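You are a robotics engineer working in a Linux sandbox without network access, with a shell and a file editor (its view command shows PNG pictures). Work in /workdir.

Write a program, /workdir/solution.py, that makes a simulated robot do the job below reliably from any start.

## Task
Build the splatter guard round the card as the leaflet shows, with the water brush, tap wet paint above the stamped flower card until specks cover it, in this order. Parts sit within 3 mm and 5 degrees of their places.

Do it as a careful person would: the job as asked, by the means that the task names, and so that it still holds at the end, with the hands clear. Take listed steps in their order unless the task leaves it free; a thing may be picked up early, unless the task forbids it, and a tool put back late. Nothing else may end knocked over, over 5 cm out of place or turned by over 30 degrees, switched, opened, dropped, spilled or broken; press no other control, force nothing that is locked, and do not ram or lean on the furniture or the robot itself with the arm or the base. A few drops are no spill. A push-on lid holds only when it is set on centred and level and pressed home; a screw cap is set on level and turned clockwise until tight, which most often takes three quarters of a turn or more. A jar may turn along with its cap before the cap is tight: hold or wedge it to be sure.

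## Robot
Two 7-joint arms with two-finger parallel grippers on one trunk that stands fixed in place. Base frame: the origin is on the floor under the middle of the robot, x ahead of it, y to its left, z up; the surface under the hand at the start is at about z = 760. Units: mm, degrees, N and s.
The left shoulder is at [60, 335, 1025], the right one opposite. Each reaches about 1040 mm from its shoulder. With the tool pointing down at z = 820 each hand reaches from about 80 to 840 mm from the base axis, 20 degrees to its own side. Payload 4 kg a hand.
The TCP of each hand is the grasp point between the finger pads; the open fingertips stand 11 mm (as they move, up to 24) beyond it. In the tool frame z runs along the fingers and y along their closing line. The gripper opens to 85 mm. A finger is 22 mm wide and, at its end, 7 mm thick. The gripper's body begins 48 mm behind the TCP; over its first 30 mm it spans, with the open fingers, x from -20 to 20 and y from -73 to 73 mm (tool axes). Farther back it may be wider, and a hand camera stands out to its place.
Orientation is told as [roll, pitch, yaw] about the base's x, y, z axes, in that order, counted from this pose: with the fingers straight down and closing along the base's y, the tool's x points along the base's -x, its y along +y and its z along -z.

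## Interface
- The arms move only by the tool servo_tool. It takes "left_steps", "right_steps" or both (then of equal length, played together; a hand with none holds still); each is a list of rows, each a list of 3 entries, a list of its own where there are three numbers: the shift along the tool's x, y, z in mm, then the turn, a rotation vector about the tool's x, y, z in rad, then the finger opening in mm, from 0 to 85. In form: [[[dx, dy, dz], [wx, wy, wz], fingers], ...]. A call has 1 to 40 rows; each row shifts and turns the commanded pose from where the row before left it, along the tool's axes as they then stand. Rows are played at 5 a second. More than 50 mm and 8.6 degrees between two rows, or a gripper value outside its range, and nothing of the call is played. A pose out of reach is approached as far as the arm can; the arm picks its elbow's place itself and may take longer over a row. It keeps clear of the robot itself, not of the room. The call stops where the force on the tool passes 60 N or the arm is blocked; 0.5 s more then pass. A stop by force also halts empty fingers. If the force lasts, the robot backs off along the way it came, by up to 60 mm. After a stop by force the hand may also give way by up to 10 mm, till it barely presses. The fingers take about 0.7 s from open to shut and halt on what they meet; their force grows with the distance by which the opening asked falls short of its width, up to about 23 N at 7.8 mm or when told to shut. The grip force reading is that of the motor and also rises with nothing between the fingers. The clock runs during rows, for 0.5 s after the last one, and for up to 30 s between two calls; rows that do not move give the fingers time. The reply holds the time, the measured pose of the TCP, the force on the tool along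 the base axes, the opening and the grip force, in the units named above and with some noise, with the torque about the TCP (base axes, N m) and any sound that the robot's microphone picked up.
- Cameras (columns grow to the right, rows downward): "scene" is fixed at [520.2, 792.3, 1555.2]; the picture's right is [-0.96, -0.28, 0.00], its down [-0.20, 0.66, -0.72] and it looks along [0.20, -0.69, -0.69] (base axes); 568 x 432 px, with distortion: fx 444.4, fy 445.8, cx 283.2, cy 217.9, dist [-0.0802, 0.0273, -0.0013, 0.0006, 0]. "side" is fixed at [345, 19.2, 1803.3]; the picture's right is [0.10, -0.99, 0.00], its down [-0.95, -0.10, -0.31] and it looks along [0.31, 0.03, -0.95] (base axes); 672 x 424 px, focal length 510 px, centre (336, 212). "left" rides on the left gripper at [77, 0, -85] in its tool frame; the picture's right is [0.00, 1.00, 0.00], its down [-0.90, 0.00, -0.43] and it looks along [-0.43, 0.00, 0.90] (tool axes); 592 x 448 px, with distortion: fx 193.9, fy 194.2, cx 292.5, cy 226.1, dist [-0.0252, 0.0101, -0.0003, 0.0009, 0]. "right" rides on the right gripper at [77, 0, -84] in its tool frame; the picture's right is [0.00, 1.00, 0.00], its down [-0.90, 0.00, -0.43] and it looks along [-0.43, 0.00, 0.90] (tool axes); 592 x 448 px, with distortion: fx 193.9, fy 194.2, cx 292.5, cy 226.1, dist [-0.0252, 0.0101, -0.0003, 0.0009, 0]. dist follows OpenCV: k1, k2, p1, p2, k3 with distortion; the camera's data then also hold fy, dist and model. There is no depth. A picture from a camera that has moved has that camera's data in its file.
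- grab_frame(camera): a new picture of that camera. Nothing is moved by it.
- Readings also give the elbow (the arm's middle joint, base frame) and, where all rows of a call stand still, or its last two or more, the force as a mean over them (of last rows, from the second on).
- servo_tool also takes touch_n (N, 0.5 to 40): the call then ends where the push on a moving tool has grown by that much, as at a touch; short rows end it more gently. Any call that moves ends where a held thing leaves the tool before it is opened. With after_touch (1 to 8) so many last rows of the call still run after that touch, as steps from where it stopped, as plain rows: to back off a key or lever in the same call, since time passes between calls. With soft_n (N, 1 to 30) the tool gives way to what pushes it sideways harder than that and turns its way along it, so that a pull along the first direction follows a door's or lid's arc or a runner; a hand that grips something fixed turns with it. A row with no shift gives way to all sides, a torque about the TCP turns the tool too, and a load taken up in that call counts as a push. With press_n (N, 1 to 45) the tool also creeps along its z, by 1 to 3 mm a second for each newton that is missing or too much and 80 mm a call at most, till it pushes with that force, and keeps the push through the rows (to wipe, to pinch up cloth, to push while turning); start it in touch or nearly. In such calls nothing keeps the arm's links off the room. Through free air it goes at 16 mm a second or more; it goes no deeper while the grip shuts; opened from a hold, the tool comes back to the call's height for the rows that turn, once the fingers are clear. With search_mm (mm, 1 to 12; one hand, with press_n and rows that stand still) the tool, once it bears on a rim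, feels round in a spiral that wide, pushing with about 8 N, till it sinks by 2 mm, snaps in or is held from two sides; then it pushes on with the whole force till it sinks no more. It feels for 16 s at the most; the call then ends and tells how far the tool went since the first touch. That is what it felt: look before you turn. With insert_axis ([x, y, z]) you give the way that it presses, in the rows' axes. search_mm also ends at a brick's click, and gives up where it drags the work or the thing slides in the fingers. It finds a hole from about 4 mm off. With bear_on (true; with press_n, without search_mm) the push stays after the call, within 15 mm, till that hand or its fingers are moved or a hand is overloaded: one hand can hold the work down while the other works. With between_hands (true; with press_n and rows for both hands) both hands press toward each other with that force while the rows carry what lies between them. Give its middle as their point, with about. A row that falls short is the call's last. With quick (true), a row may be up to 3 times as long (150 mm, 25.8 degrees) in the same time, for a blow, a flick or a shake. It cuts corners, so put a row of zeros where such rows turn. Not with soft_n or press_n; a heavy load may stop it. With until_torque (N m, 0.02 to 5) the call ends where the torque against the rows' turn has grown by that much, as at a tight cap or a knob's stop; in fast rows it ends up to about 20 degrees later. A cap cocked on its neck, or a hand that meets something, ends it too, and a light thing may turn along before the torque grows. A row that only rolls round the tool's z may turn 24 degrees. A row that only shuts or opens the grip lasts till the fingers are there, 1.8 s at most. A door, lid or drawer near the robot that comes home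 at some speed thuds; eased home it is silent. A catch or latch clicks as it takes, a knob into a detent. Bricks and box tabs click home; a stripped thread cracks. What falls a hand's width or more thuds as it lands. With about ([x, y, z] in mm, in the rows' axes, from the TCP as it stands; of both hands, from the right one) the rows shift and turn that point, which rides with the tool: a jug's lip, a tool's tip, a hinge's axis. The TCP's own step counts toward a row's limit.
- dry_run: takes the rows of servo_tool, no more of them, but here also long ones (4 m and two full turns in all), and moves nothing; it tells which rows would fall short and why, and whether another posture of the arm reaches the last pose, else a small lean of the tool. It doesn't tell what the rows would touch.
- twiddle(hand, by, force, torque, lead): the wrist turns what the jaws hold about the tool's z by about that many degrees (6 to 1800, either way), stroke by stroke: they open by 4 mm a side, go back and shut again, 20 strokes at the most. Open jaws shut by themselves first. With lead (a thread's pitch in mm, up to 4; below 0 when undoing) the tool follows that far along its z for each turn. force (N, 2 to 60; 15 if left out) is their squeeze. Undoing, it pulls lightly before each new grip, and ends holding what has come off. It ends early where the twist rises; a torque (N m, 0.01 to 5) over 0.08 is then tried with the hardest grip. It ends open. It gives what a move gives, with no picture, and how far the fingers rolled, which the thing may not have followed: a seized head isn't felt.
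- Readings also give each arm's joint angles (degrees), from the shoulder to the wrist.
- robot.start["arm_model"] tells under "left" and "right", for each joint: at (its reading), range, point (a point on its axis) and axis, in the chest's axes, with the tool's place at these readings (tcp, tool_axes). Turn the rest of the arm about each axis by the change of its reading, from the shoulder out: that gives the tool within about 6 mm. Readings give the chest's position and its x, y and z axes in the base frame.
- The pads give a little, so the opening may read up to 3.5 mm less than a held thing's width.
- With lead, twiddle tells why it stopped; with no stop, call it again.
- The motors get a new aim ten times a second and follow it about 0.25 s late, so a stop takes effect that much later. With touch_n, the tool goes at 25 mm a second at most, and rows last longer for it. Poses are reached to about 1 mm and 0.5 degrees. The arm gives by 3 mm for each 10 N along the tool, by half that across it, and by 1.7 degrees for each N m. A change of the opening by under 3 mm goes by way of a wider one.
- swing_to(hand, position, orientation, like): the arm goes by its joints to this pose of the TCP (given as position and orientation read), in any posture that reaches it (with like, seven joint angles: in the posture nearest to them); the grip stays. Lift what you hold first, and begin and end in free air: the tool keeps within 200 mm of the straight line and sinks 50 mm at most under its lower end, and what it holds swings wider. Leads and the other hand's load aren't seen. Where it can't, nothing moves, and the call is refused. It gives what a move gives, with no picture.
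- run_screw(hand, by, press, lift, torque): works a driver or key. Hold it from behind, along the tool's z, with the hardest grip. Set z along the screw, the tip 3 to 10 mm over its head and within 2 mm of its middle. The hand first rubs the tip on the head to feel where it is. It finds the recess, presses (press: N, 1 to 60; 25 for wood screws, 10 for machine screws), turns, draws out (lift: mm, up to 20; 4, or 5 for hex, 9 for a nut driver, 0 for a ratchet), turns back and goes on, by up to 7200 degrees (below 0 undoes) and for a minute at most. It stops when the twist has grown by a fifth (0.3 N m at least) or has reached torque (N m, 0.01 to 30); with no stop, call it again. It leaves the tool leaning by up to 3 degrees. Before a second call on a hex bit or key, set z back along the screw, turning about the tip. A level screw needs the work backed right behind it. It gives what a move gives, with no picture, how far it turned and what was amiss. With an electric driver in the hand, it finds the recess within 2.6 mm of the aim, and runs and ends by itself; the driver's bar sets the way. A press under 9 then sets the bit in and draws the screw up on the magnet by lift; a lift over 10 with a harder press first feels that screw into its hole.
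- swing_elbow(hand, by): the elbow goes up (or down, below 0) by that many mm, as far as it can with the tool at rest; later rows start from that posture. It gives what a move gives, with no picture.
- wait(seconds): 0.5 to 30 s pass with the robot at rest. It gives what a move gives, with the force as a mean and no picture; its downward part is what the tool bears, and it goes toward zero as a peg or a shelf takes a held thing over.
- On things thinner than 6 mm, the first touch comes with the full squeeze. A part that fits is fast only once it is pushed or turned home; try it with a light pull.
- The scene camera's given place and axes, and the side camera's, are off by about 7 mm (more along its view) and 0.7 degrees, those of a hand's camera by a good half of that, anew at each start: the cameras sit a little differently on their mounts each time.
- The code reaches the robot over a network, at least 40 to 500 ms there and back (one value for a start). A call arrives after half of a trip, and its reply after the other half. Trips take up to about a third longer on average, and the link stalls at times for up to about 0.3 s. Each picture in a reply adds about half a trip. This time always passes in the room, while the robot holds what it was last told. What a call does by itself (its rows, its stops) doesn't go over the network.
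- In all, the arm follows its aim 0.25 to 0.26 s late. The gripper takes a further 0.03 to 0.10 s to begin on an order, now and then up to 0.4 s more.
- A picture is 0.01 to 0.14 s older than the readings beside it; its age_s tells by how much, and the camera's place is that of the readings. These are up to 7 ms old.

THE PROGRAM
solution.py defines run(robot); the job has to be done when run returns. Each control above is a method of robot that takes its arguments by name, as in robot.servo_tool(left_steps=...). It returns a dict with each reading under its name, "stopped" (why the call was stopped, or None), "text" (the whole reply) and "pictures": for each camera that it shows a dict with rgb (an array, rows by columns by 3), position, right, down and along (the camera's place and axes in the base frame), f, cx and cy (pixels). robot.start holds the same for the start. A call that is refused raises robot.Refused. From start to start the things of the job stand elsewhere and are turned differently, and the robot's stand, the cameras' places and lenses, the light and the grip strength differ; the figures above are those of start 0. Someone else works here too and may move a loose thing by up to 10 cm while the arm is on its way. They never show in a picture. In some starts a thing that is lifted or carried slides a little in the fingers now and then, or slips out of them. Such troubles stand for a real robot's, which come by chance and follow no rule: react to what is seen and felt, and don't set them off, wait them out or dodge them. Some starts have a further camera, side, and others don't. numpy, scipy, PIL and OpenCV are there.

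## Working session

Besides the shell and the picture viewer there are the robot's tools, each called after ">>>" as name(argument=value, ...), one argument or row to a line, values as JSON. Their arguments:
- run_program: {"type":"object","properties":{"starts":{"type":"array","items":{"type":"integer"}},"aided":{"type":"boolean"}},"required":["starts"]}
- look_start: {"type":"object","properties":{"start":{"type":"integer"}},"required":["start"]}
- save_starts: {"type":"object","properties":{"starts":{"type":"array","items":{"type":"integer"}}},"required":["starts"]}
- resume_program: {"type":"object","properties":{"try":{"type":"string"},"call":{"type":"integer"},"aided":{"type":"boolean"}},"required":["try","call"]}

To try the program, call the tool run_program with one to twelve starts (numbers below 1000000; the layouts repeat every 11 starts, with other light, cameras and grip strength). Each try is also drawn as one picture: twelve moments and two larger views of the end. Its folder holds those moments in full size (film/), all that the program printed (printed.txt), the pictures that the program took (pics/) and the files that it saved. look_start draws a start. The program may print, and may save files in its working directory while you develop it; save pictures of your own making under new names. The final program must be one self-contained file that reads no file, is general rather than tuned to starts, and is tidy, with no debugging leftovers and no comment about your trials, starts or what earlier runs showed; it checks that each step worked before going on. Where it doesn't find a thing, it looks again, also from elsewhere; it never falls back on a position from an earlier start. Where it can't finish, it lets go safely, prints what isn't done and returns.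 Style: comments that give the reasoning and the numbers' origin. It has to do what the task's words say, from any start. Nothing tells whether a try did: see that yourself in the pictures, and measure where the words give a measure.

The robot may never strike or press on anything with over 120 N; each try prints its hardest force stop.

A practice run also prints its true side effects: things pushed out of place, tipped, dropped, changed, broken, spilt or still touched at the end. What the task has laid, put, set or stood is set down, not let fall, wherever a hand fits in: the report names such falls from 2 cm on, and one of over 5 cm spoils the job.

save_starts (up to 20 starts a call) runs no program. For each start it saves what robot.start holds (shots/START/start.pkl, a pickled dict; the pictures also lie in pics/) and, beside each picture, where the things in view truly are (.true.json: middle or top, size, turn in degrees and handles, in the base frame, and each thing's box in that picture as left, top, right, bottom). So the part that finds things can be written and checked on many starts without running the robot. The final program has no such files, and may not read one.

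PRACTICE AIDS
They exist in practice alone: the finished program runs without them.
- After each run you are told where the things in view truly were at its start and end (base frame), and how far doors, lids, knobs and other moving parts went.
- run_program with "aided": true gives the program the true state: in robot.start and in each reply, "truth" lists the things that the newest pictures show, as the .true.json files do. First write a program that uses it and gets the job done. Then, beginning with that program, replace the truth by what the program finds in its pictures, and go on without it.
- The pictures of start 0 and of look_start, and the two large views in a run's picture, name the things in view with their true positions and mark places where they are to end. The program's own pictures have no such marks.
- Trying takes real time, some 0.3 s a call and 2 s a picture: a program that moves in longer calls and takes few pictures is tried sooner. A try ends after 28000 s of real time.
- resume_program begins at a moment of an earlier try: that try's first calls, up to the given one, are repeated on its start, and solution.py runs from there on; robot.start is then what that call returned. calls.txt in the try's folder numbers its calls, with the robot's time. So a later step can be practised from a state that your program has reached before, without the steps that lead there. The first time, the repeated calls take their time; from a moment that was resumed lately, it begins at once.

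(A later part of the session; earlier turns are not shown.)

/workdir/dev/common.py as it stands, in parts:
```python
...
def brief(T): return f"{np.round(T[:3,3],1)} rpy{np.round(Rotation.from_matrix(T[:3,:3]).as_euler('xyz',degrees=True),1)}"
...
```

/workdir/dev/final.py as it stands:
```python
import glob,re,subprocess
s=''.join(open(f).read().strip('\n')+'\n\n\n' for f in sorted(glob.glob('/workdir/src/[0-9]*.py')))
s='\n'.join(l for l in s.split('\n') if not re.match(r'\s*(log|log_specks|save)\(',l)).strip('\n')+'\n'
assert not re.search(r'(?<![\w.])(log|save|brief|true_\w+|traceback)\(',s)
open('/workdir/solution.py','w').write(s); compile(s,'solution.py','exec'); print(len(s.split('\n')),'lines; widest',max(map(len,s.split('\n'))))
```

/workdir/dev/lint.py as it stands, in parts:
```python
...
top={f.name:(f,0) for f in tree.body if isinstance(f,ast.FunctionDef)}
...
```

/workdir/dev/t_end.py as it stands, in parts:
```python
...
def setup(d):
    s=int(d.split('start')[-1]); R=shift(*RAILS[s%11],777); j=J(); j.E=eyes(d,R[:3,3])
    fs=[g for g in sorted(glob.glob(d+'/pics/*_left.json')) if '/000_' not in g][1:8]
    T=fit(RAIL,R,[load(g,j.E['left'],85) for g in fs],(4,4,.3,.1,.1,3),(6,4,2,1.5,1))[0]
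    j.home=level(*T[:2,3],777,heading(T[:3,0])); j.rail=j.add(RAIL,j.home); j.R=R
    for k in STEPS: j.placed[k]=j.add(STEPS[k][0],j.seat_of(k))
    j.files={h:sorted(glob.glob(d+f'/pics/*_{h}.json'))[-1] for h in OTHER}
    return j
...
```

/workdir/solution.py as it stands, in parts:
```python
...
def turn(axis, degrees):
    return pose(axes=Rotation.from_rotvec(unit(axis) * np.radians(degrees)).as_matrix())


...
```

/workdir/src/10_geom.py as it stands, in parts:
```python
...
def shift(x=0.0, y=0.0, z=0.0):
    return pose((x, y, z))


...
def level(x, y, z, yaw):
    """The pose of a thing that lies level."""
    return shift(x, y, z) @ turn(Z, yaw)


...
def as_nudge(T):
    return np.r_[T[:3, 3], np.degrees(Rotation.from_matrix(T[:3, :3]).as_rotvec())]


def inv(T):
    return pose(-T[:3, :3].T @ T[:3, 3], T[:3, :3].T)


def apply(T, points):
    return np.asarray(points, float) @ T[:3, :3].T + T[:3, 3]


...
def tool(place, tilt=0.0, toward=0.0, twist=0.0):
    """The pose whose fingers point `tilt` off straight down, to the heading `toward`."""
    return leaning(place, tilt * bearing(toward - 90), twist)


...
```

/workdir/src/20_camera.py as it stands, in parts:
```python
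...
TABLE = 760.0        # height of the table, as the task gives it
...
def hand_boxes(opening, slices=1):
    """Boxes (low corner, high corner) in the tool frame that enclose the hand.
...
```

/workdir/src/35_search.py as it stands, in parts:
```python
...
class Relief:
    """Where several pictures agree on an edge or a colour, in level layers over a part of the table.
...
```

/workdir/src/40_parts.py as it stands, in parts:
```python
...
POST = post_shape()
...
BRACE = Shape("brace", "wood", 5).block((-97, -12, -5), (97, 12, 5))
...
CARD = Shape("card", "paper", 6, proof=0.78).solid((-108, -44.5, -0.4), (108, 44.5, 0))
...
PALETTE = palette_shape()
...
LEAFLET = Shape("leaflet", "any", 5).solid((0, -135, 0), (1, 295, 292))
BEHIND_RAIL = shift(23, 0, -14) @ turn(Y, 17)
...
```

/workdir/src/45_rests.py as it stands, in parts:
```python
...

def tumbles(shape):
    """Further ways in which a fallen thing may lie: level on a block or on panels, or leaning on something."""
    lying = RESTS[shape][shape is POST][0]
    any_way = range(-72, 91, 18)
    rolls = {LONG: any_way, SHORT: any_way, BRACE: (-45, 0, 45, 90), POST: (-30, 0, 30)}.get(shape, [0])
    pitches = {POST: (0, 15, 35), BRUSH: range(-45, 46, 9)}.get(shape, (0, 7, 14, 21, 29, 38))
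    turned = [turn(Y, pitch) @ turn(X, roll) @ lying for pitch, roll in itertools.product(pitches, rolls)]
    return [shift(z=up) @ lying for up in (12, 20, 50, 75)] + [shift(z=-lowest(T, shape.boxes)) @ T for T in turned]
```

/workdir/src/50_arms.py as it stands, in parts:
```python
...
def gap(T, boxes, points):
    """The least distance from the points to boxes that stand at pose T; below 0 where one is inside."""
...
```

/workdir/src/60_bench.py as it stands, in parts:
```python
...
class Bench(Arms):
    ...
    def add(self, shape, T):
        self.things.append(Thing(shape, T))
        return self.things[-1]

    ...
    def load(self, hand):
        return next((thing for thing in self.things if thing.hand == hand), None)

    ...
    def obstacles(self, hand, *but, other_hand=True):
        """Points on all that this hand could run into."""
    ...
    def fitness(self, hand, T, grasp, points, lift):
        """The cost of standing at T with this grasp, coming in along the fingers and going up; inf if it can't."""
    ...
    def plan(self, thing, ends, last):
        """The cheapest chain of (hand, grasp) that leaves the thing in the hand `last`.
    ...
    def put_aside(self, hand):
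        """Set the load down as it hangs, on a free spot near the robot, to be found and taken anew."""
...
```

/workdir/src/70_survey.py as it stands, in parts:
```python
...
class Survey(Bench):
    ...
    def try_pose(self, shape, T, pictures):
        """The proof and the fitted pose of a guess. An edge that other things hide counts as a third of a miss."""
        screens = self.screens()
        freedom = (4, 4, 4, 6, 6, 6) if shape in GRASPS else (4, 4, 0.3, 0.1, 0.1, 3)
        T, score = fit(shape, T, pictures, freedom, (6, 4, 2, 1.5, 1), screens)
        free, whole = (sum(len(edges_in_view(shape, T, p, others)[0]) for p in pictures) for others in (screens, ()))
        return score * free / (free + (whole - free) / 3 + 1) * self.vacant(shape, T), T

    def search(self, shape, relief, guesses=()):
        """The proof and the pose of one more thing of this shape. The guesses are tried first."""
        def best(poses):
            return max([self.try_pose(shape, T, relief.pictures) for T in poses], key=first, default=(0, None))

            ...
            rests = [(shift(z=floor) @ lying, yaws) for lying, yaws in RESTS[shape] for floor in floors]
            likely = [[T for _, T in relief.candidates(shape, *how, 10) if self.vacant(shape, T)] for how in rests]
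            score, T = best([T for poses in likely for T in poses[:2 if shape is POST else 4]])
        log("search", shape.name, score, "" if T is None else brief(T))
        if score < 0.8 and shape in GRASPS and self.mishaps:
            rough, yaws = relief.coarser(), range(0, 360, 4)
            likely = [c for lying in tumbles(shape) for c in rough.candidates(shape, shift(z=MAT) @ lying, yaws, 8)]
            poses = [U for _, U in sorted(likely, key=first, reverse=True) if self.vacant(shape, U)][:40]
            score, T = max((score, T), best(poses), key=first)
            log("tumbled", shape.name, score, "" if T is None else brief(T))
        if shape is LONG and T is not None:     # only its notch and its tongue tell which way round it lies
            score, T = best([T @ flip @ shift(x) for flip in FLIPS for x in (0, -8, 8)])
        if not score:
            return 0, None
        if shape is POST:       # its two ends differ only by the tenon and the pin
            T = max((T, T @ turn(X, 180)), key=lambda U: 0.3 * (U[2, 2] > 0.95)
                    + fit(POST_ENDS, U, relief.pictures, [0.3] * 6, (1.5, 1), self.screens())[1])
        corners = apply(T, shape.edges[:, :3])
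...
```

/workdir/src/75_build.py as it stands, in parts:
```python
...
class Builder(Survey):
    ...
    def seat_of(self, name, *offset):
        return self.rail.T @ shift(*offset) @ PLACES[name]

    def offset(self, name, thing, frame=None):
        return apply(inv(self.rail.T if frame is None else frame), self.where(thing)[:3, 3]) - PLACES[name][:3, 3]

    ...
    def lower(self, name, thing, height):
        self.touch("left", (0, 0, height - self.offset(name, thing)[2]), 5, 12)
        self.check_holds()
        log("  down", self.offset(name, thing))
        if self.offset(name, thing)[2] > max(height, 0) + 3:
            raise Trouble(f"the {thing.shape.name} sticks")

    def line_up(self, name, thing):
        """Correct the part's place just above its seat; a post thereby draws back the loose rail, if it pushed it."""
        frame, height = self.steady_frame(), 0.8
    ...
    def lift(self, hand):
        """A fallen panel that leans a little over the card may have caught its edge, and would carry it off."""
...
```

```bash
cd /workdir && python3 - <<'E'
def rep(p,old,new):
    s=open(p).read(); assert s.count(old)==1,old; open(p,'w').write(s.replace(old,new))
rep('src/75_build.py','''        if self.offset(name, thing)[2] > max(height, 0) + 3:
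''','''        if self.offset(name, thing)[2] > max(height, 0) + 3:
            if thing.shape is BRACE:    # pushed again in the same grip, it can roll over and lever out a post
                self.lift("left")
                self.put_aside("left")
''')
rep('src/45_rests.py','''

def tumbles(shape):''','''# In the rail's frame: a fallen post that leans flat on the leaflet, standing on the mat or on the rail's back edge.
PROPPED = [BEHIND_RAIL @ shift(-14, y, z) for y in range(-130, 200, 7) for z in (38, 48)]


def tumbles(shape):''')
rep('src/70_survey.py','''            score, T = max((score, T), best(poses), key=first)
''','''            poses += [self.home @ U for U in PROPPED if shape is POST]
            score, T = max((score, T), best(poses), key=first)
''')
E
sed -n 24,32p src/45_rests.py; cat dev/common.py | head -8
cat > /tmp/w.py <<'E'
MAIN=1
exec(open('/workdir/dev/t_end.py').read())
import time
def true_thing(*a): return ''
log=print
d='/workdir/runs/104_start318'; j=setup(d)
j.things=[j.rail]; j.placed={}; j.mishaps=1
j.add(LEAFLET,j.home@BEHIND_RAIL); j.card=j.add(CARD,j.home@shift(-133,0,-13.6)); j.palette=j.add(PALETTE,level(620,485,778,-55))
P=[load(d+f'/pics/{n:03d}_left.json',j.E['left'],85) for n in (53,55,58,60)]
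place=np.mean([apply(p.stated,(0,0,(TABLE+25-p.stated[2,3])/p.stated[2,2])) for p in P],0)[:2]; print(place)
rel=Relief(P,place-250,place+250)
t=time.time(); sc,T=j.search(POST,rel); print('score',sc,POST.proof,T.round(2),time.time()-t)
print('in leaflet',as_nudge(inv(j.home@BEHIND_RAIL)@T).round(1))
t=time.time(); S=sorted([(round(a,2),round(b[1,3])) for a,b in (j.try_pose(POST,j.home@U,P) for U in PROPPED)],reverse=True); print(S[:16],time.time()-t)
th=j.add(POST,T)
j.aim={'left':tool((450,480,1000),10,0,0),'right':tool((450,-480,1000),10,0,0)}
goal,points=j.seat_of('left post'),j.obstacles('left',th,other_hand=False)
cost=lambda g: j.fitness('left',goal@g.plain,g,points,44) if g.final else np.inf
j.drag_clear=lambda t: print('DRAG')
pl=j.plan(th,cost,'left')
for h,g in pl: print(h,brief(T@g.T),g.opening,g.width,gap(T@g.T,hand_boxes(g.opening,3),points))
print([ (up,round(gap(shift(z=up)@T,POST.boxes,points),1)) for up in range(20,80,10)])
E
python3 /tmp/w.py
```

```text
}
# The board's slots and cradles, where a part is looked for first.
RACK = {LONG: [shift(4, 100, 36.5), shift(4, 62, 36.5)], SHORT: [shift(0, 24, 29.5)], ROD: [shift(0, -100.5, 17)]}
# In the rail's frame: a fallen post that leans flat on the leaflet, standing on the mat or on the rail's back edge.
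PROPPED = [BEHIND_RAIL @ shift(-14, y, z) for y in range(-130, 200, 7) for z in (38, 48)]


def tumbles(shape):
    """Further ways in which a fallen thing may lie: level on a block or on panels, or leaning on something."""
import pickle,time,sys,glob,os
sys.path.insert(0,'/workdir/dev')
from mont import mont
for _f in sorted(glob.glob('/workdir/src/[1-8]*.py')): exec(compile(open(_f).read(),_f,'exec'))
np.set_printoptions(precision=2,suppress=True,linewidth=170)
def readpose(r,h): return pose(r[h+'_position'],Rotation.from_euler('xyz',r[h+'_orientation'],degrees=True).as_matrix()@np.diag([-1,1,-1.]))
def oldpic(f,eye):
    r=pickle.load(open(f,'rb'));h=list(r['pictures'])[0]
[696.21 152.23]
search post 0.379175983465512 [808.5 304.8 774.4] rpy[-155.1   73.4   43.2]
tumbled post 0.886473837767757 [799.2 296.8 813.2] rpy[ 3.2 31.4 -0.4]
  found 0.886473837767757 [799.2 296.8 813.2] rpy[ 3.2 31.4 -0.4] 
score 0.886473837767757 0.62 [[  0.85   0.04   0.52 799.2 ]
 [ -0.01   1.    -0.06 296.83]
 [ -0.52   0.05   0.85 813.23]
 [  0.     0.     0.     1.  ]] 7.532721757888794
in leaflet [-13.8  68.1  48.3   3.4  14.4  -0.8]
[(0.89, 297), (0.45, 298), (0.37, 299), (0.31, 299), (0.27, 284), (0.27, 281), (0.25, 312), (0.21, 314), (0.21, 284), (0.19, 312), (0.19, 279), (0.19, 278), (0.19, 270), (0.17, 321), (0.17, 270), (0.15, 319)] 2.475975513458252
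plan post 1.5881001896328397 [('[-15.9   0.    6.2] rpy[180. -60.   0.]', 44)]
left [788.9 296.6 826.7] rpy[-176.9  -28.5   -3.6] 44 28 4.052554607391357
[(20, -0.5), (30, 1.7), (40, 4.4), (50, 7.7), (60, 10.2), (70, 13.3)]
```

```bash
cd /workdir && python3 - <<'E'
def rep(p,old,new):
    s=open(p).read(); assert s.count(old)==1,old; open(p,'w').write(s.replace(old,new))
rep('src/45_rests.py','''# In the rail's frame: a fallen post that leans flat on the leaflet, standing on the mat or on the rail's back edge.
PROPPED = [BEHIND_RAIL @ shift(-14, y, z) for y in range(-130, 200, 7) for z in (38, 48)]
''','''# In the rail's frame: a fallen post that stands on the mat or on the rail and leans on the leaflet, flat or by its top.
PROPPED = [BEHIND_RAIL @ shift(-14, y, z) @ turn(Y, tilt)
           for y in range(-130, 200, 7) for z, tilt in ((38, 7), (48, 0), (48, 14))]
''')
E
python3 /tmp/w.py | grep -E "tumbled|^\[\(0|plan"; python3 dev/final.py; python3 dev/lint.py; diff old/final_104.py solution.py; python3 -c "import solution; print(len(solution.PROPPED))" && cp solution.py old/final_105.py && cp -r src old/src_105; python3 dev/final_cards.py 104_start32
```

```text
tumbled post 0.8866801477720863 [799.2 296.8 813.3] rpy[ 3.2 31.5 -0.4]
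[(0.89, 297), (0.89, 297), (0.89, 297), (0.51, 298), (0.43, 301), (0.31, 299), (0.28, 314), (0.28, 284), (0.28, 281), (0.27, 281), (0.24, 309), (0.24, 308), (0.24, 286), (0.23, 322), (0.23, 286), (0.2, 318)] 3.730252265930176
plan post 1.5831738895840115 [('[-15.9   0.    6.2] rpy[180. -60.   0.]', 44)]
2349 lines; widest 120
unused globals []
unused attrs []
unknown self attrs {'HEADINGS'}
856a857,859
> # In the rail's frame: a fallen post that stands on the mat or on the rail and leans on the leaflet, flat or by its top.
> PROPPED = [BEHIND_RAIL @ shift(-14, y, z) @ turn(Y, tilt)
>            for y in range(-130, 200, 7) for z, tilt in ((38, 7), (48, 0), (48, 14))]
1729a1733
>             poses += [self.home @ U for U in PROPPED if shape is POST]
1930a1935,1937
>             if thing.shape is BRACE:    # pushed again in the same grip, it can roll over and lever out a post
>                 self.lift("left")
>                 self.put_aside("left")
144
Traceback (most recent call last):
  File "/workdir/dev/final_cards.py", line 15, in <module>
    cv2.imwrite('/workdir/view/a.png',np.vstack([np.hstack(ims[i:i+3]) for i in range(0,12,3)]))
                                                 ~~~~~~~~~^^^^^^^^^^^^
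    return _nx.concatenate(arrs, 1, dtype=dtype, casting=casting)
           ~~~~~~~~~~~~~~~^^^^^^^^^^^^^^^^^^^^^^^^^^^^^^^^^^^^^^^
ValueError: need at least one array to concatenate
```

>>> run_program(
  starts=[329,330,331,332,333,334,335,336,337,338,339,340],
)

```text
start 329: the program ran to its end; ended at 958 s after 469 calls; force stops 0; side effects: none; picture: runs/105_start329/film.png
truly, at the start (base frame, mm): grooved post middle [500.0, -216.0, 799.0], turned -10.0 degrees; long guard panel middle [591.0, -35.0, 805.0], turned 0.0 degrees; grooved post middle [657.0, -153.0, 812.0], turned -90.0 degrees; long guard panel middle [591.0, -73.0, 805.0], turned 0.0 degrees; short guard panel middle [587.0, -111.0, 798.0], turned 0.0 degrees; wooden guard brace middle [583.0, -355.0, 765.0], turned -42.0 degrees; wooden tapping rod middle [587.0, -235.0, 786.0], turned -89.0 degrees; water brush middle [610.0, 66.0, 770.0], turned 90.0 degrees; stamped flower card middle [643.0, 228.0, 763.0], its own corners [[535.0, 272.0, 763.0], [536.0, 183.0, 763.0], [752.0, 185.0, 763.0], [751.0, 273.0, 763.0]], 100% lying open; water brush head middle [540.0, 66.0, 770.0], turned 90.0 degrees; small project board middle [587.0, -135.0, 773.0], turned -90.0 degrees; sponge middle [745.0, -375.0, 776.0]; cutting mat middle [701.0, 300.0, 761.0], turned -90.0 degrees; paper towel middle [775.0, -230.0, 760.0], its own corners [[721.0, -169.0, 760.0], [710.0, -279.0, 760.0], [829.0, -291.0, 760.0], [840.0, -182.0, 760.0]], 100% lying open
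truly, at the end (base frame, mm): grooved post middle [776.0, 149.0, 808.0], turned 90.0 degrees; long guard panel middle [665.0, 308.0, 799.0], turned 0.0 degrees; grooved post middle [776.0, 309.0, 808.0], turned 1.0 degrees; long guard panel middle [666.0, 149.0, 799.0], turned 0.0 degrees; short guard panel middle [776.0, 229.0, 806.0], turned 90.0 degrees; wooden guard brace middle [776.0, 228.0, 842.0], turned 90.0 degrees; wooden tapping rod middle [596.0, 228.0, 823.0], turned -180.0 degrees; water brush middle [611.0, 65.0, 770.0], turned 89.0 degrees; stamped flower card middle [643.0, 228.0, 763.0], its own corners [[535.0, 272.0, 763.0], [536.0, 183.0, 763.0], [752.0, 185.0, 763.0], [751.0, 274.0, 763.0]], 100% lying open; water brush head middle [541.0, 65.0, 770.0], turned 89.0 degrees; cutting mat middle [701.0, 300.0, 761.0], turned -90.0 degrees; rinse jar middle [800.0, -100.0, 801.0], turned -90.0 degrees; brush cover middle [856.0, 44.0, 771.0], turned 20.0 degrees; small project board middle [587.0, -135.0, 773.0], turned -90.0 degrees; green guard rail middle [776.0, 229.0, 770.0], turned -90.0 degrees; porcelain palette middle [620.0, 485.0, 771.0], turned -55.0 degrees
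truly, parts that move: water brush tuft turns from 0 (shut) to 65 (open) degrees: 0 at the start, 0 to 0.4 on the way, 0.2 at the end; spare water brush tuft turns from 0 (shut) to 65 (open) degrees: 0 at the start, 0 to 0 on the way, 0 at the end; white lamp head turns from 0 (shut) to 35 (open) degrees: -0 at the start, -0 to -0 on the way, -0 at the end
Done: finding the things.
Mishap: the long panel left the left hand.
Done: building the guard.
Done: spattering the card.
Done: the last check of the guard.

start 330: the program ran to its end; ended at 1011 s after 473 calls; force stops 0; side effects: none; picture: runs/105_start330/film.png
truly, at the start (base frame, mm): grooved post middle [617.0, -103.0, 812.0], turned -90.0 degrees; long guard panel middle [691.0, 15.0, 805.0], turned 0.0 degrees; grooved post middle [618.0, -248.0, 801.0], turned -38.0 degrees; long guard panel middle [691.0, -23.0, 805.0], turned 0.0 degrees; short guard panel middle [687.0, -61.0, 798.0], turned 0.0 degrees; wooden guard brace middle [687.0, -150.0, 774.0], turned 0.0 degrees; wooden tapping rod middle [687.0, -186.0, 786.0], turned -90.0 degrees; water brush middle [710.0, 116.0, 770.0], turned 90.0 degrees; stamped flower card middle [743.0, 279.0, 763.0], its own corners [[635.0, 322.0, 763.0], [636.0, 233.0, 763.0], [852.0, 235.0, 763.0], [851.0, 324.0, 763.0]], 100% lying open; water brush head middle [640.0, 116.0, 770.0], turned 90.0 degrees; small project board middle [687.0, -85.0, 773.0], turned -90.0 degrees; cutting mat middle [801.0, 350.0, 761.0], turned -90.0 degrees
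truly, at the end (base frame, mm): grooved post middle [876.0, 359.0, 808.0], turned 0.0 degrees; long guard panel middle [764.0, 359.0, 799.0], turned 0.0 degrees; grooved post middle [874.0, 199.0, 808.0], turned 1.0 degrees; long guard panel middle [763.0, 200.0, 799.0], turned -1.0 degrees; short guard panel middle [875.0, 279.0, 806.0], turned 89.0 degrees; wooden guard brace middle [874.0, 279.0, 842.0], turned 89.0 degrees; wooden tapping rod middle [694.0, 280.0, 823.0], turned 180.0 degrees; water brush middle [711.0, 117.0, 770.0], turned 90.0 degrees; stamped flower card middle [743.0, 279.0, 763.0], its own corners [[635.0, 322.0, 763.0], [636.0, 234.0, 763.0], [852.0, 235.0, 763.0], [851.0, 324.0, 763.0]], 100% lying open; water brush head middle [641.0, 116.0, 770.0], turned 90.0 degrees; water brush tuft middle [610.0, 116.0, 770.0], turned to 0.3 degrees (shut 0.0, open 65.0); cutting mat middle [801.0, 350.0, 761.0], turned -90.0 degrees; rinse jar middle [900.0, -50.0, 801.0], turned -90.0 degrees; brush cover middle [956.0, 94.0, 771.0], turned 20.0 degrees; small project board middle [687.0, -85.0, 773.0], turned -90.0 degrees; green guard rail middle [875.0, 279.0, 770.0], turned -91.0 degrees
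truly, parts that move: water brush tuft turns from 0 (shut) to 65 (open) degrees: 0 at the start, -0.2 to 0.3 on the way, 0.3 at the end; heat tool switch slides from 0 (shut) to 8 (open) mm: 0 at the start, 0 to 0 on the way, 0 at the end; black lamp head turns from 0 (shut) to 35 (open) degrees: -0 at the start, -0 to -0 on the way, -0 at the end
Done: finding the things.
Done: building the guard.
Mishap: the brush left the right hand.
Done: spattering the card.
Done: the last check of the guard.

start 331: the program ran to its end; ended at 1063 s after 509 calls; force stops 0; side effects: none; picture: runs/105_start331/film.png
truly, at the start (base frame, mm): grooved post middle [741.0, -101.0, 774.0], turned -85.0 degrees; long guard panel middle [596.0, 8.0, 805.0], turned 0.0 degrees; grooved post middle [607.0, -244.0, 801.0], turned 145.0 degrees; long guard panel middle [595.0, -30.0, 805.0], turned 0.0 degrees; short guard panel middle [591.0, -68.0, 798.0], turned 0.0 degrees; wooden guard brace middle [591.0, -157.0, 774.0], turned 0.0 degrees; wooden tapping rod middle [591.0, -193.0, 786.0], turned -90.0 degrees; water brush middle [610.0, 116.0, 770.0], turned 90.0 degrees; stamped flower card middle [643.0, 279.0, 763.0], its own corners [[535.0, 322.0, 763.0], [536.0, 233.0, 763.0], [752.0, 235.0, 763.0], [751.0, 324.0, 763.0]], 100% lying open; water brush head middle [540.0, 116.0, 770.0], turned 90.0 degrees; small project board middle [591.0, -92.0, 773.0], turned -90.0 degrees; sponge middle [745.0, -325.0, 776.0]; cutting mat middle [701.0, 350.0, 761.0], turned -90.0 degrees; green guard rail middle [776.0, 279.0, 770.0], turned -90.0 degrees; paper towel middle [775.0, -180.0, 760.0], its own corners [[721.0, -119.0, 760.0], [710.0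, -228.0, 760.0], [829.0, -241.0, 760.0], [840.0, -132.0, 760.0]], 100% lying open; rinse jar middle [800.0, -50.0, 801.0], turned -90.0 degrees
truly, at the end (base frame, mm): grooved post middle [776.0, 359.0, 808.0], turned -89.0 degrees; long guard panel middle [665.0, 358.0, 799.0], turned 1.0 degrees; grooved post middle [776.0, 199.0, 808.0], turned -180.0 degrees; long guard panel middle [665.0, 198.0, 799.0], turned 0.0 degrees; short guard panel middle [776.0, 279.0, 806.0], turned 90.0 degrees; wooden guard brace middle [776.0, 278.0, 842.0], turned 90.0 degrees; wooden tapping rod middle [596.0, 279.0, 823.0], turned 180.0 degrees; water brush middle [610.0, 114.0, 770.0], turned 90.0 degrees; stamped flower card middle [643.0, 279.0, 763.0], its own corners [[535.0, 322.0, 763.0], [536.0, 233.0, 763.0], [752.0, 235.0, 763.0], [751.0, 324.0, 763.0]], 100% lying open; water brush head middle [541.0, 113.0, 770.0], turned 90.0 degrees; cutting mat middle [701.0, 350.0, 761.0], turned -90.0 degrees; rinse jar middle [800.0, -50.0, 801.0], turned -90.0 degrees; brush cover middle [856.0, 94.0, 771.0], turned 20.0 degrees; small project board middle [591.0, -93.0, 773.0], turned -90.0 degrees; green guard rail middle [776.0, 279.0, 770.0], turned -90.0 degrees; porcelain palette middle [620.0, 535.0, 771.0], turned -55.0 degrees
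truly, parts that move: water brush tuft turns from 0 (shut) to 65 (open) degrees: 0 at the start, -0.2 to 0.2 on the way, -0 at the end; spare water brush tuft turns from 0 (shut) to 65 (open) degrees: 0 at the start, 0 to 0 on the way, 0 at the end
Done: finding the things.
Done: building the guard.
Mishap: the brush left the left hand.
Done: spattering the card.
Done: the last check of the guard.

start 332: the program ran to its end; ended at 850 s after 437 calls; force stops 0; side effects: none; picture: runs/105_start332/film.png
truly, at the start (base frame, mm): grooved post middle [470.0, -250.0, 778.0], turned 117.0 degrees; long guard panel middle [625.0, -93.0, 805.0], turned -1.0 degrees; grooved post middle [603.0, -244.0, 783.0], turned -79.0 degrees; long guard panel middle [625.0, -131.0, 805.0], turned -1.0 degrees; short guard panel middle [620.0, -169.0, 798.0], turned -1.0 degrees; wooden guard brace middle [618.0, -405.0, 765.0], turned 169.0 degrees; wooden tapping rod middle [619.0, -293.0, 786.0], turned -91.0 degrees; water brush middle [660.0, 16.0, 770.0], turned 90.0 degrees; stamped flower card middle [693.0, 178.0, 763.0], its own corners [[585.0, 222.0, 763.0], [586.0, 133.0, 763.0], [802.0, 135.0, 763.0], [801.0, 223.0, 763.0]], 100% lying open; water brush head middle [590.0, 16.0, 770.0], turned 90.0 degrees; small project board middle [620.0, -193.0, 773.0], turned -91.0 degrees; cutting mat middle [751.0, 250.0, 761.0], turned -90.0 degrees
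truly, at the end (base frame, mm): grooved post middle [826.0, 99.0, 808.0], turned -180.0 degrees; long guard panel middle [716.0, 259.0, 799.0], turned 0.0 degrees; grooved post middle [826.0, 259.0, 808.0], turned 180.0 degrees; long guard panel middle [716.0, 99.0, 799.0], turned 0.0 degrees; short guard panel middle [826.0, 179.0, 806.0], turned 90.0 degrees; wooden guard brace middle [826.0, 179.0, 842.0], turned -90.0 degrees; wooden tapping rod middle [646.0, 180.0, 823.0], turned 180.0 degrees; water brush middle [659.0, 15.0, 770.0], turned 90.0 degrees; stamped flower card middle [693.0, 178.0, 763.0], its own corners [[585.0, 222.0, 763.0], [586.0, 133.0, 763.0], [802.0, 135.0, 763.0], [801.0, 224.0, 763.0]], 100% lying open; water brush head middle [590.0, 15.0, 770.0], turned 90.0 degrees; water brush tuft middle [558.0, 15.0, 769.0], turned to 0.4 degrees (shut 0.0, open 65.0); cutting mat middle [751.0, 250.0, 761.0], turned -90.0 degrees; rinse jar middle [850.0, -150.0, 801.0], turned -90.0 degrees; brush cover middle [906.0, -6.0, 771.0], turned 20.0 degrees; green guard rail middle [826.0, 179.0, 770.0], turned -90.0 degrees; small project board middle [620.0, -193.0, 773.0], turned -91.0 degrees
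truly, parts that move: water brush tuft turns from 0 (shut) to 65 (open) degrees: 0 at the start, -0.1 to 0.4 on the way, 0.4 at the end; heat tool switch slides from 0 (shut) to 8 (open) mm: 0 at the start, 0 to 0 on the way, 0 at the end
Done: finding the things.
Done: building the guard.
Done: spattering the card.
Done: the last check of the guard.

start 333: the program ran to its end; ended at 932 s after 466 calls; force stops 0; side effects: none; picture: runs/105_start333/film.png
truly, at the start (base frame, mm): grooved post middle [653.0, -344.0, 801.0], turned 88.0 degrees; long guard panel middle [591.0, -85.0, 805.0], turned 0.0 degrees; grooved post middle [608.0, -352.0, 801.0], turned -80.0 degrees; long guard panel middle [591.0, -123.0, 805.0], turned 0.0 degrees; short guard panel middle [587.0, -161.0, 798.0], turned 0.0 degrees; wooden guard brace middle [587.0, -250.0, 774.0], turned 0.0 degrees; wooden tapping rod middle [587.0, -286.0, 786.0], turned -90.0 degrees; water brush middle [610.0, 16.0, 770.0], turned 90.0 degrees; stamped flower card middle [643.0, 178.0, 763.0], its own corners [[535.0, 222.0, 763.0], [536.0, 133.0, 763.0], [752.0, 135.0, 763.0], [751.0, 223.0, 763.0]], 100% lying open; water brush head middle [540.0, 16.0, 770.0], turned 90.0 degrees; small project board middle [587.0, -185.0, 773.0], turned -90.0 degrees; sponge middle [745.0, -425.0, 776.0]; paper towel middle [775.0, -280.0, 760.0], its own corners [[721.0, -219.0, 760.0], [710.0, -329.0, 760.0], [829.0, -341.0, 760.0], [840.0, -232.0, 760.0]], 100% lying open
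truly, at the end (base frame, mm): grooved post middle [774.0, 259.0, 808.0], turned -90.0 degrees; long guard panel middle [662.0, 258.0, 799.0], turned 1.0 degrees; grooved post middle [776.0, 99.0, 808.0], turned 1.0 degrees; long guard panel middle [663.0, 97.0, 799.0], turned 1.0 degrees; short guard panel middle [775.0, 179.0, 806.0], turned 90.0 degrees; wooden guard brace middle [774.0, 178.0, 842.0], turned 90.0 degrees; wooden tapping rod middle [594.0, 178.0, 823.0], turned -179.0 degrees; water brush middle [610.0, 16.0, 770.0], turned 89.0 degrees; stamped flower card middle [643.0, 178.0, 763.0], its own corners [[535.0, 222.0, 763.0], [536.0, 133.0, 763.0], [752.0, 135.0, 763.0], [751.0, 224.0, 763.0]], 100% lying open; water brush head middle [540.0, 16.0, 770.0], turned 89.0 degrees; water brush tuft middle [509.0, 17.0, 770.0], turned to 0.2 degrees (shut 0.0, open 65.0); cutting mat middle [701.0, 250.0, 761.0], turned -90.0 degrees; rinse jar middle [800.0, -150.0, 801.0], turned -90.0 degrees; brush cover middle [856.0, -6.0, 771.0], turned 20.0 degrees; small project board middle [587.0, -185.0, 773.0], turned -90.0 degrees; green guard rail middle [775.0, 179.0, 770.0], turned -90.0 degrees
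truly, parts that move: water brush tuft turns from 0 (shut) to 65 (open) degrees: 0 at the start, -0.1 to 0.3 on the way, 0.2 at the end; spare water brush tuft turns from 0 (shut) to 65 (open) degrees: 0 at the start, 0 to 0 on the way, 0 at the end; black lamp head turns from 0 (shut) to 35 (open) degrees: -0 at the start, -0 to -0 on the way, -0 at the end; white lamp head turns from 0 (shut) to 35 (open) degrees: -0 at the start, -0 to -0 on the way, -0 at the end
Done: finding the things.
Mishap: the short panel has shifted, so the grasp is to be chosen anew.
Mishap: the rod does not sit right.
Done: building the guard.
Done: spattering the card.
Done: the last check of the guard.

start 334: the program ran to its end; ended at 882 s after 431 calls; force stops 0; side effects: none; picture: runs/105_start334/film.png
truly, at the start (base frame, mm): grooved post middle [552.0, -289.0, 801.0], turned -176.0 degrees; long guard panel middle [627.0, -41.0, 805.0], turned 0.0 degrees; grooved post middle [628.0, -324.0, 801.0], turned 136.0 degrees; long guard panel middle [627.0, -79.0, 805.0], turned 0.0 degrees; short guard panel middle [623.0, -117.0, 798.0], turned 0.0 degrees; wooden guard brace middle [622.0, -206.0, 774.0], turned 0.0 degrees; wooden tapping rod middle [622.0, -241.0, 786.0], turned -90.0 degrees; water brush middle [660.0, 66.0, 770.0], turned 90.0 degrees; stamped flower card middle [693.0, 228.0, 763.0], its own corners [[585.0, 272.0, 763.0], [586.0, 183.0, 763.0], [802.0, 185.0, 763.0], [801.0, 273.0, 763.0]], 100% lying open; water brush head middle [590.0, 66.0, 770.0], turned 90.0 degrees; small project board middle [623.0, -141.0, 773.0], turned -90.0 degrees; cutting mat middle [751.0, 300.0, 761.0], turned -90.0 degrees; green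 guard rail middle [826.0, 229.0, 770.0], turned -90.0 degrees; sponge middle [795.0, -375.0, 776.0]
truly, at the end (base frame, mm): grooved post middle [826.0, 309.0, 808.0], turned -89.0 degrees; long guard panel middle [716.0, 309.0, 799.0], turned 0.0 degrees; grooved post middle [826.0, 149.0, 808.0], turned 180.0 degrees; long guard panel middle [716.0, 150.0, 799.0], turned 0.0 degrees; short guard panel middle [826.0, 228.0, 806.0], turned 90.0 degrees; wooden guard brace middle [826.0, 229.0, 842.0], turned 90.0 degrees; wooden tapping rod middle [647.0, 229.0, 823.0], turned 180.0 degrees; water brush middle [660.0, 65.0, 770.0], turned 90.0 degrees; stamped flower card middle [693.0, 228.0, 763.0], its own corners [[585.0, 272.0, 763.0], [586.0, 183.0, 763.0], [802.0, 185.0, 763.0], [801.0, 274.0, 763.0]], 100% lying open; water brush head middle [591.0, 65.0, 770.0], turned 90.0 degrees; water brush tuft middle [559.0, 65.0, 770.0], turned to -0.3 degrees (shut 0.0, open 65.0); cutting mat middle [751.0, 300.0, 761.0], turned -90.0 degrees; rinse jar middle [850.0, -100.0, 801.0], turned -90.0 degrees; brush cover middle [906.0, 44.0, 771.0], turned 20.0 degrees; green guard rail middle [826.0, 229.0, 770.0], turned -90.0 degrees; small project board middle [623.0, -141.0, 773.0], turned -90.0 degrees
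truly, parts that move: water brush tuft turns from 0 (shut) to 65 (open) degrees: 0 at the start, -0.3 to 0.3 on the way, -0.3 at the end; heat tool switch slides from 0 (shut) to 8 (open) mm: 0 at the start, 0 to 0 on the way, 0 at the end
Done: finding the things.
Mishap: the short panel has shifted, so the grasp is to be chosen anew.
Done: building the guard.
Done: spattering the card.
Done: the last check of the guard.

start 335: the program ran to its end; ended at 1740 s after 736 calls; force stops 0; side effects: none; picture: runs/105_start335/film.png
truly, at the start (base frame, mm): grooved post middle [562.0, -167.0, 810.0], turned 177.0 degrees; long guard panel middle [591.0, -35.0, 805.0], turned 0.0 degrees; grooved post middle [663.0, -213.0, 796.0], turned -179.0 degrees; long guard panel middle [591.0, -73.0, 805.0], turned 0.0 degrees; short guard panel middle [587.0, -111.0, 798.0], turned 0.0 degrees; wooden guard brace middle [551.0, -308.0, 765.0], turned 176.0 degrees; wooden tapping rod middle [587.0, -235.0, 786.0], turned -90.0 degrees; water brush middle [610.0, 66.0, 770.0], turned 90.0 degrees; stamped flower card middle [643.0, 228.0, 763.0], its own corners [[535.0, 272.0, 763.0], [536.0, 183.0, 763.0], [752.0, 185.0, 763.0], [751.0, 273.0, 763.0]], 100% lying open; water brush head middle [540.0, 66.0, 770.0], turned 90.0 degrees; small project board middle [587.0, -135.0, 773.0], turned -90.0 degrees
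truly, at the end (base frame, mm): grooved post middle [775.0, 309.0, 808.0], turned -89.0 degrees; long guard panel middle [664.0, 307.0, 799.0], turned 1.0 degrees; grooved post middle [776.0, 149.0, 808.0], turned 1.0 degrees; long guard panel middle [665.0, 148.0, 799.0], turned 1.0 degrees; short guard panel middle [776.0, 229.0, 806.0], turned 90.0 degrees; wooden guard brace middle [776.0, 229.0, 842.0], turned -90.0 degrees; wooden tapping rod middle [595.0, 228.0, 823.0], turned -180.0 degrees; water brush middle [611.0, 66.0, 770.0], turned 90.0 degrees; stamped flower card middle [643.0, 228.0, 763.0], its own corners [[535.0, 272.0, 763.0], [536.0, 183.0, 763.0], [752.0, 185.0, 763.0], [751.0, 274.0, 763.0]], 100% lying open; water brush head middle [541.0, 67.0, 770.0], turned 90.0 degrees; water brush tuft middle [509.0, 67.0, 770.0], turned to 0.2 degrees (shut 0.0, open 65.0); cutting mat middle [701.0, 300.0, 761.0], turned -90.0 degrees; rinse jar middle [800.0, -100.0, 801.0], turned -90.0 degrees; brush cover middle [856.0, 44.0, 771.0], turned 20.0 degrees; small project board middle [587.0, -135.0, 773.0], turned -90.0 degrees; green guard rail middle [776.0, 229.0, 770.0], turned -90.0 degrees
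truly, parts that move: water brush tuft turns from 0 (shut) to 65 (open) degrees: 0 at the start, -0.1 to 0.2 on the way, 0.2 at the end; white lamp head turns from 0 (shut) to 35 (open) degrees: -0 at the start, -0 to -0 on the way, -0 at the end
Done: finding the things.
Mishap: the brace sticks.
Mishap: the brace sticks.
Mishap: the brace left the right hand.
Mishap: the brace sticks.
Mishap: the brace sticks.
Mishap: the brace sticks.
Done: building the guard.
Done: spattering the card.
Done: the last check of the guard.

start 336: the program ran to its end; ended at 1070 s after 527 calls; force stops 0; side effects: none; picture: runs/105_start336/film.png
truly, at the start (base frame, mm): grooved post middle [547.0, -291.0, 801.0], turned -94.0 degrees; long guard panel middle [588.0, -38.0, 805.0], turned -1.0 degrees; grooved post middle [567.0, -150.0, 810.0], turned -134.0 degrees; long guard panel middle [587.0, -76.0, 805.0], turned -1.0 degrees; short guard panel middle [582.0, -114.0, 798.0], turned -1.0 degrees; wooden guard brace middle [580.0, -203.0, 774.0], turned -1.0 degrees; wooden tapping rod middle [580.0, -239.0, 786.0], turned -91.0 degrees; water brush middle [610.0, 66.0, 770.0], turned 90.0 degrees; stamped flower card middle [643.0, 228.0, 763.0], its own corners [[535.0, 272.0, 763.0], [536.0, 183.0, 763.0], [752.0, 185.0, 763.0], [751.0, 273.0, 763.0]], 100% lying open; water brush head middle [540.0, 66.0, 770.0], turned 90.0 degrees; small project board middle [582.0, -138.0, 773.0], turned -91.0 degrees; sponge middle [745.0, -375.0, 776.0]
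truly, at the end (base frame, mm): grooved post middle [776.0, 149.0, 808.0], turned 0.0 degrees; long guard panel middle [666.0, 308.0, 799.0], turned 0.0 degrees; grooved post middle [776.0, 309.0, 808.0], turned -88.0 degrees; long guard panel middle [665.0, 148.0, 799.0], turned 0.0 degrees; short guard panel middle [776.0, 229.0, 806.0], turned 90.0 degrees; wooden guard brace middle [777.0, 229.0, 842.0], turned 90.0 degrees; wooden tapping rod middle [597.0, 228.0, 823.0], turned 0.0 degrees; water brush middle [609.0, 64.0, 770.0], turned 90.0 degrees; stamped flower card middle [643.0, 228.0, 763.0], its own corners [[535.0, 272.0, 763.0], [535.0, 184.0, 763.0], [751.0, 184.0, 763.0], [751.0, 273.0, 763.0]], 100% lying open; water brush head middle [540.0, 63.0, 770.0], turned 90.0 degrees; water brush tuft middle [508.0, 63.0, 770.0], turned to 0.2 degrees (shut 0.0, open 65.0); cutting mat middle [701.0, 300.0, 761.0], turned -90.0 degrees; rinse jar middle [800.0, -100.0, 801.0], turned -90.0 degrees; brush cover middle [856.0, 44.0, 771.0], turned 20.0 degrees; small project board middle [582.0, -138.0, 773.0], turned -91.0 degrees; green guard rail middle [776.0, 229.0, 770.0], turned -90.0 degrees
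truly, parts that move: water brush tuft turns from 0 (shut) to 65 (open) degrees: 0 at the start, -0.1 to 0.4 on the way, 0.2 at the end
Done: finding the things.
Mishap: the post does not go in.
Done: building the guard.
Done: spattering the card.
Done: the last check of the guard.

start 337: the program ran to its end; ended at 1014 s after 473 calls; force stops 0; side effects: none; picture: runs/105_start337/film.png
truly, at the start (base frame, mm): grooved post middle [561.0, -348.0, 801.0], turned -150.0 degrees; long guard panel middle [641.0, -85.0, 805.0], turned 0.0 degrees; grooved post middle [708.0, -336.0, 801.0], turned -3.0 degrees; long guard panel middle [641.0, -123.0, 805.0], turned 0.0 degrees; short guard panel middle [637.0, -161.0, 798.0], turned 0.0 degrees; wooden guard brace middle [637.0, -250.0, 774.0], turned 0.0 degrees; wooden tapping rod middle [637.0, -286.0, 786.0], turned -90.0 degrees; water brush middle [660.0, 16.0, 770.0], turned 90.0 degrees; stamped flower card middle [693.0, 178.0, 763.0], its own corners [[585.0, 222.0, 763.0], [586.0, 133.0, 763.0], [802.0, 135.0, 763.0], [801.0, 223.0, 763.0]], 100% lying open; water brush head middle [590.0, 16.0, 770.0], turned 90.0 degrees; small project board middle [637.0, -185.0, 773.0], turned -90.0 degrees; cutting mat middle [751.0, 250.0, 761.0], turned -90.0 degrees; black lamp head middle [955.0, -58.0, 1188.0], turned to -0.0 degrees (shut 0.0, open 35.0); green guard rail middle [826.0, 179.0, 770.0], turned -90.0 degrees
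truly, at the end (base frame, mm): grooved post middle [826.0, 99.0, 808.0], turned -90.0 degrees; long guard panel middle [715.0, 259.0, 799.0], turned 0.0 degrees; grooved post middle [826.0, 259.0, 808.0], turned 179.0 degrees; long guard panel middle [716.0, 99.0, 799.0], turned 0.0 degrees; short guard panel middle [826.0, 179.0, 806.0], turned 90.0 degrees; wooden guard brace middle [826.0, 179.0, 842.0], turned 90.0 degrees; wooden tapping rod middle [647.0, 179.0, 823.0], turned -180.0 degrees; water brush middle [659.0, 16.0, 770.0], turned 90.0 degrees; stamped flower card middle [693.0, 178.0, 763.0], its own corners [[585.0, 222.0, 763.0], [586.0, 133.0, 763.0], [802.0, 135.0, 763.0], [801.0, 224.0, 763.0]], 100% lying open; water brush head middle [590.0, 17.0, 770.0], turned 90.0 degrees; water brush tuft middle [558.0, 17.0, 770.0], turned to 0.2 degrees (shut 0.0, open 65.0); cutting mat middle [751.0, 250.0, 761.0], turned -90.0 degrees; rinse jar middle [850.0, -150.0, 801.0], turned -90.0 degrees; brush cover middle [906.0, -6.0, 771.0], turned 20.0 degrees; small project board middle [637.0, -186.0, 773.0], turned -90.0 degrees; green guard rail middle [826.0, 179.0, 770.0], turned -90.0 degrees
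truly, parts that move: black lamp head turns from 0 (shut) to 35 (open) degrees: -0 at the start, -0 to -0 on the way, -0 at the end; water brush tuft turns from 0 (shut) to 65 (open) degrees: 0 at the start, -0.1 to 0.2 on the way, 0.2 at the end; spare water brush tuft turns from 0 (shut) to 65 (open) degrees: 0 at the start, 0 to 0 on the way, 0 at the end
Done: finding the things.
Done: building the guard.
Done: spattering the card.
Done: the last check of the guard.

start 338: the program ran to its end; ended at 1241 s after 620 calls; force stops 0; side effects: none; picture: runs/105_start338/film.png
truly, at the start (base frame, mm): grooved post middle [520.0, -169.0, 795.0], turned 9.0 degrees; long guard panel middle [590.0, 1.0, 805.0], turned -2.0 degrees; grooved post middle [669.0, -152.0, 810.0], turned 10.0 degrees; long guard panel middle [589.0, -37.0, 805.0], turned -2.0 degrees; short guard panel middle [583.0, -75.0, 798.0], turned -2.0 degrees; wooden guard brace middle [536.0, -299.0, 765.0], turned -6.0 degrees; wooden tapping rod middle [579.0, -199.0, 786.0], turned -92.0 degrees; water brush middle [610.0, 116.0, 770.0], turned 90.0 degrees; stamped flower card middle [643.0, 279.0, 763.0], its own corners [[535.0, 322.0, 763.0], [536.0, 233.0, 763.0], [752.0, 235.0, 763.0], [751.0, 324.0, 763.0]], 100% lying open; water brush head middle [540.0, 116.0, 770.0], turned 90.0 degrees; small project board middle [582.0, -98.0, 773.0], turned -92.0 degrees; cutting mat middle [701.0, 350.0, 761.0], turned -90.0 degrees; sponge middle [745.0, -325.0, 776.0]; paper towel middle [775.0, -180.0, 760.0], its own corners [[721.0, -119.0, 760.0], [710.0, -228.0, 760.0], [829.0, -241.0, 760.0], [840.0, -132.0, 760.0]], 100% lying open; green guard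 rail middle [776.0, 279.0, 770.0], turned -90.0 degrees; rinse jar middle [800.0, -50.0, 801.0], turned -90.0 degrees
truly, at the end (base frame, mm): grooved post middle [777.0, 199.0, 808.0], turned -90.0 degrees; long guard panel middle [664.0, 359.0, 799.0], turned 0.0 degrees; grooved post middle [776.0, 359.0, 808.0], turned 90.0 degrees; long guard panel middle [666.0, 199.0, 799.0], turned 0.0 degrees; short guard panel middle [776.0, 279.0, 806.0], turned 90.0 degrees; wooden guard brace middle [776.0, 279.0, 842.0], turned -90.0 degrees; wooden tapping rod middle [595.0, 277.0, 823.0], turned 1.0 degrees; water brush middle [609.0, 117.0, 770.0], turned -89.0 degrees; stamped flower card middle [643.0, 279.0, 763.0], its own corners [[535.0, 322.0, 763.0], [536.0, 233.0, 763.0], [752.0, 235.0, 763.0], [751.0, 324.0, 763.0]], 100% lying open; water brush head middle [540.0, 116.0, 770.0], turned -89.0 degrees; cutting mat middle [701.0, 350.0, 761.0], turned -90.0 degrees; rinse jar middle [800.0, -50.0, 801.0], turned -90.0 degrees; brush cover middle [856.0, 94.0, 771.0], turned 20.0 degrees; green guard rail middle [777.0, 279.0, 770.0], turned -90.0 degrees; small project board middle [582.0, -98.0, 773.0], turned -92.0 degrees; porcelain palette middle [620.0, 535.0, 771.0], turned -55.0 degrees
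truly, parts that move: water brush tuft turns from 0 (shut) to 65 (open) degrees: 0 at the start, 0 to 0.3 on the way, 0.2 at the end; spare water brush tuft turns from 0 (shut) to 65 (open) degrees: 0 at the start, 0 to 0 on the way, 0 at the end; heat tool switch slides from 0 (shut) to 8 (open) mm: 0 at the start, 0 to 0 on the way, 0 at the end
Done: finding the things.
Mishap: the brace sticks.
Done: building the guard.
Done: spattering the card.
Done: the last check of the guard.

start 339: the program ran to its end; ended at 1246 s after 609 calls; force stops 0; side effects: none; picture: runs/105_start339/film.png
truly, at the start (base frame, mm): grooved post middle [622.0, -355.0, 801.0], turned -130.0 degrees; long guard panel middle [586.0, -103.0, 805.0], turned 0.0 degrees; grooved post middle [558.0, -364.0, 801.0], turned -77.0 degrees; long guard panel middle [586.0, -141.0, 805.0], turned 0.0 degrees; short guard panel middle [582.0, -179.0, 798.0], turned 0.0 degrees; wooden guard brace middle [583.0, -268.0, 774.0], turned 0.0 degrees; wooden tapping rod middle [583.0, -303.0, 786.0], turned -90.0 degrees; water brush middle [610.0, 16.0, 770.0], turned 90.0 degrees; stamped flower card middle [643.0, 178.0, 763.0], its own corners [[535.0, 222.0, 763.0], [536.0, 133.0, 763.0], [752.0, 135.0, 763.0], [751.0, 223.0, 763.0]], 100% lying open; water brush head middle [540.0, 16.0, 770.0], turned 90.0 degrees; small project board middle [582.0, -203.0, 773.0], turned -90.0 degrees; sponge middle [745.0, -425.0, 776.0]; paper towel middle [775.0, -280.0, 760.0], its own corners [[721.0, -219.0, 760.0], [710.0, -329.0, 760.0], [829.0, -341.0, 760.0], [840.0, -232.0, 760.0]], 100% lying open; water jug middle [890.0, -410.0, 832.0], turned -30.0 degrees
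truly, at the end (base frame, mm): grooved post middle [775.0, 258.0, 808.0], turned 1.0 degrees; long guard panel middle [663.0, 258.0, 799.0], turned 0.0 degrees; grooved post middle [776.0, 99.0, 808.0], turned 3.0 degrees; long guard panel middle [664.0, 97.0, 799.0], turned 0.0 degrees; short guard panel middle [775.0, 178.0, 806.0], turned 90.0 degrees; wooden guard brace middle [775.0, 178.0, 842.0], turned 90.0 degrees; wooden tapping rod middle [595.0, 176.0, 823.0], turned -180.0 degrees; water brush middle [611.0, 15.0, 770.0], turned 90.0 degrees; stamped flower card middle [643.0, 178.0, 763.0], its own corners [[535.0, 222.0, 763.0], [536.0, 133.0, 763.0], [752.0, 135.0, 763.0], [751.0, 223.0, 763.0]], 100% lying open; water brush head middle [542.0, 16.0, 770.0], turned 90.0 degrees; water brush tuft middle [510.0, 16.0, 769.0], turned to 0.3 degrees (shut 0.0, open 65.0); cutting mat middle [701.0, 250.0, 761.0], turned -90.0 degrees; rinse jar middle [800.0, -150.0, 801.0], turned -90.0 degrees; brush cover middle [856.0, -6.0, 771.0], turned 20.0 degrees; green guard rail middle [776.0, 179.0, 770.0], turned -90.0 degrees; small project board middle [582.0, -204.0, 773.0], turned -90.0 degrees
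truly, parts that move: water brush tuft turns from 0 (shut) to 65 (open) degrees: 0 at the start, -0.1 to 0.3 on the way, 0.3 at the end; black lamp head turns from 0 (shut) to 35 (open) degrees: -0 at the start, -0 to -0 on the way, -0 at the end; white lamp head turns from 0 (shut) to 35 (open) degrees: -0 at the start, -0 to -0 on the way, -0 at the end
Done: finding the things.
Mishap: the long panel left the left hand.
Done: building the guard.
Done: spattering the card.
Done: the last check of the guard.

start 340: the program ran to its end; ended at 1472 s after 639 calls; force stops 0; side effects: none; picture: runs/105_start340/film.png
truly, at the start (base frame, mm): grooved post middle [500.0, -215.0, 799.0], turned -10.0 degrees; long guard panel middle [591.0, -35.0, 805.0], turned 0.0 degrees; grooved post middle [657.0, -153.0, 812.0], turned -90.0 degrees; long guard panel middle [591.0, -73.0, 805.0], turned 0.0 degrees; short guard panel middle [587.0, -111.0, 798.0], turned 0.0 degrees; wooden guard brace middle [583.0, -355.0, 765.0], turned -42.0 degrees; wooden tapping rod middle [587.0, -235.0, 786.0], turned -89.0 degrees; water brush middle [610.0, 66.0, 770.0], turned 90.0 degrees; stamped flower card middle [643.0, 229.0, 763.0], its own corners [[535.0, 272.0, 763.0], [536.0, 183.0, 763.0], [752.0, 185.0, 763.0], [751.0, 274.0, 763.0]], 100% lying open; water brush head middle [540.0, 66.0, 770.0], turned 90.0 degrees; small project board middle [587.0, -135.0, 773.0], turned -90.0 degrees; cutting mat middle [701.0, 300.0, 761.0], turned -90.0 degrees
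truly, at the end (base frame, mm): grooved post middle [776.0, 149.0, 808.0], turned 90.0 degrees; long guard panel middle [664.0, 149.0, 799.0], turned 0.0 degrees; grooved post middle [776.0, 309.0, 808.0], turned -1.0 degrees; long guard panel middle [664.0, 309.0, 799.0], turned 0.0 degrees; short guard panel middle [776.0, 229.0, 806.0], turned 90.0 degrees; wooden guard brace middle [775.0, 229.0, 842.0], turned 90.0 degrees; wooden tapping rod middle [595.0, 230.0, 823.0], turned -180.0 degrees; water brush middle [610.0, 65.0, 770.0], turned 90.0 degrees; stamped flower card middle [643.0, 228.0, 763.0], its own corners [[535.0, 272.0, 763.0], [536.0, 183.0, 763.0], [752.0, 185.0, 763.0], [751.0, 273.0, 763.0]], 100% lying open; water brush head middle [540.0, 65.0, 770.0], turned 90.0 degrees; cutting mat middle [701.0, 300.0, 761.0], turned -90.0 degrees; rinse jar middle [800.0, -100.0, 801.0], turned -90.0 degrees; brush cover middle [856.0, 44.0, 771.0], turned 20.0 degrees; green guard rail middle [776.0, 229.0, 770.0], turned -90.0 degrees; small project board middle [583.0, -147.0, 773.0], turned -93.0 degrees; porcelain palette middle [620.0, 485.0, 771.0], turned -55.0 degrees
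truly, parts that move: water brush tuft turns from 0 (shut) to 65 (open) degrees: 0 at the start, -0.1 to 0.2 on the way, 0.2 at the end; spare water brush tuft turns from 0 (shut) to 65 (open) degrees: 0 at the start, 0 to 0 on the way, 0 at the end; white lamp head turns from 0 (shut) to 35 (open) degrees: -0 at the start, -0 to -0 on the way, -0 at the end
Done: finding the things.
Mishap: the short panel left the right hand.
Mishap: the fingers missed the short panel.
Mishap: the long panel is not where it was.
Mishap: the long panel left the left hand.
Done: building the guard.
Done: spattering the card.
Done: the last check of the guard.
```

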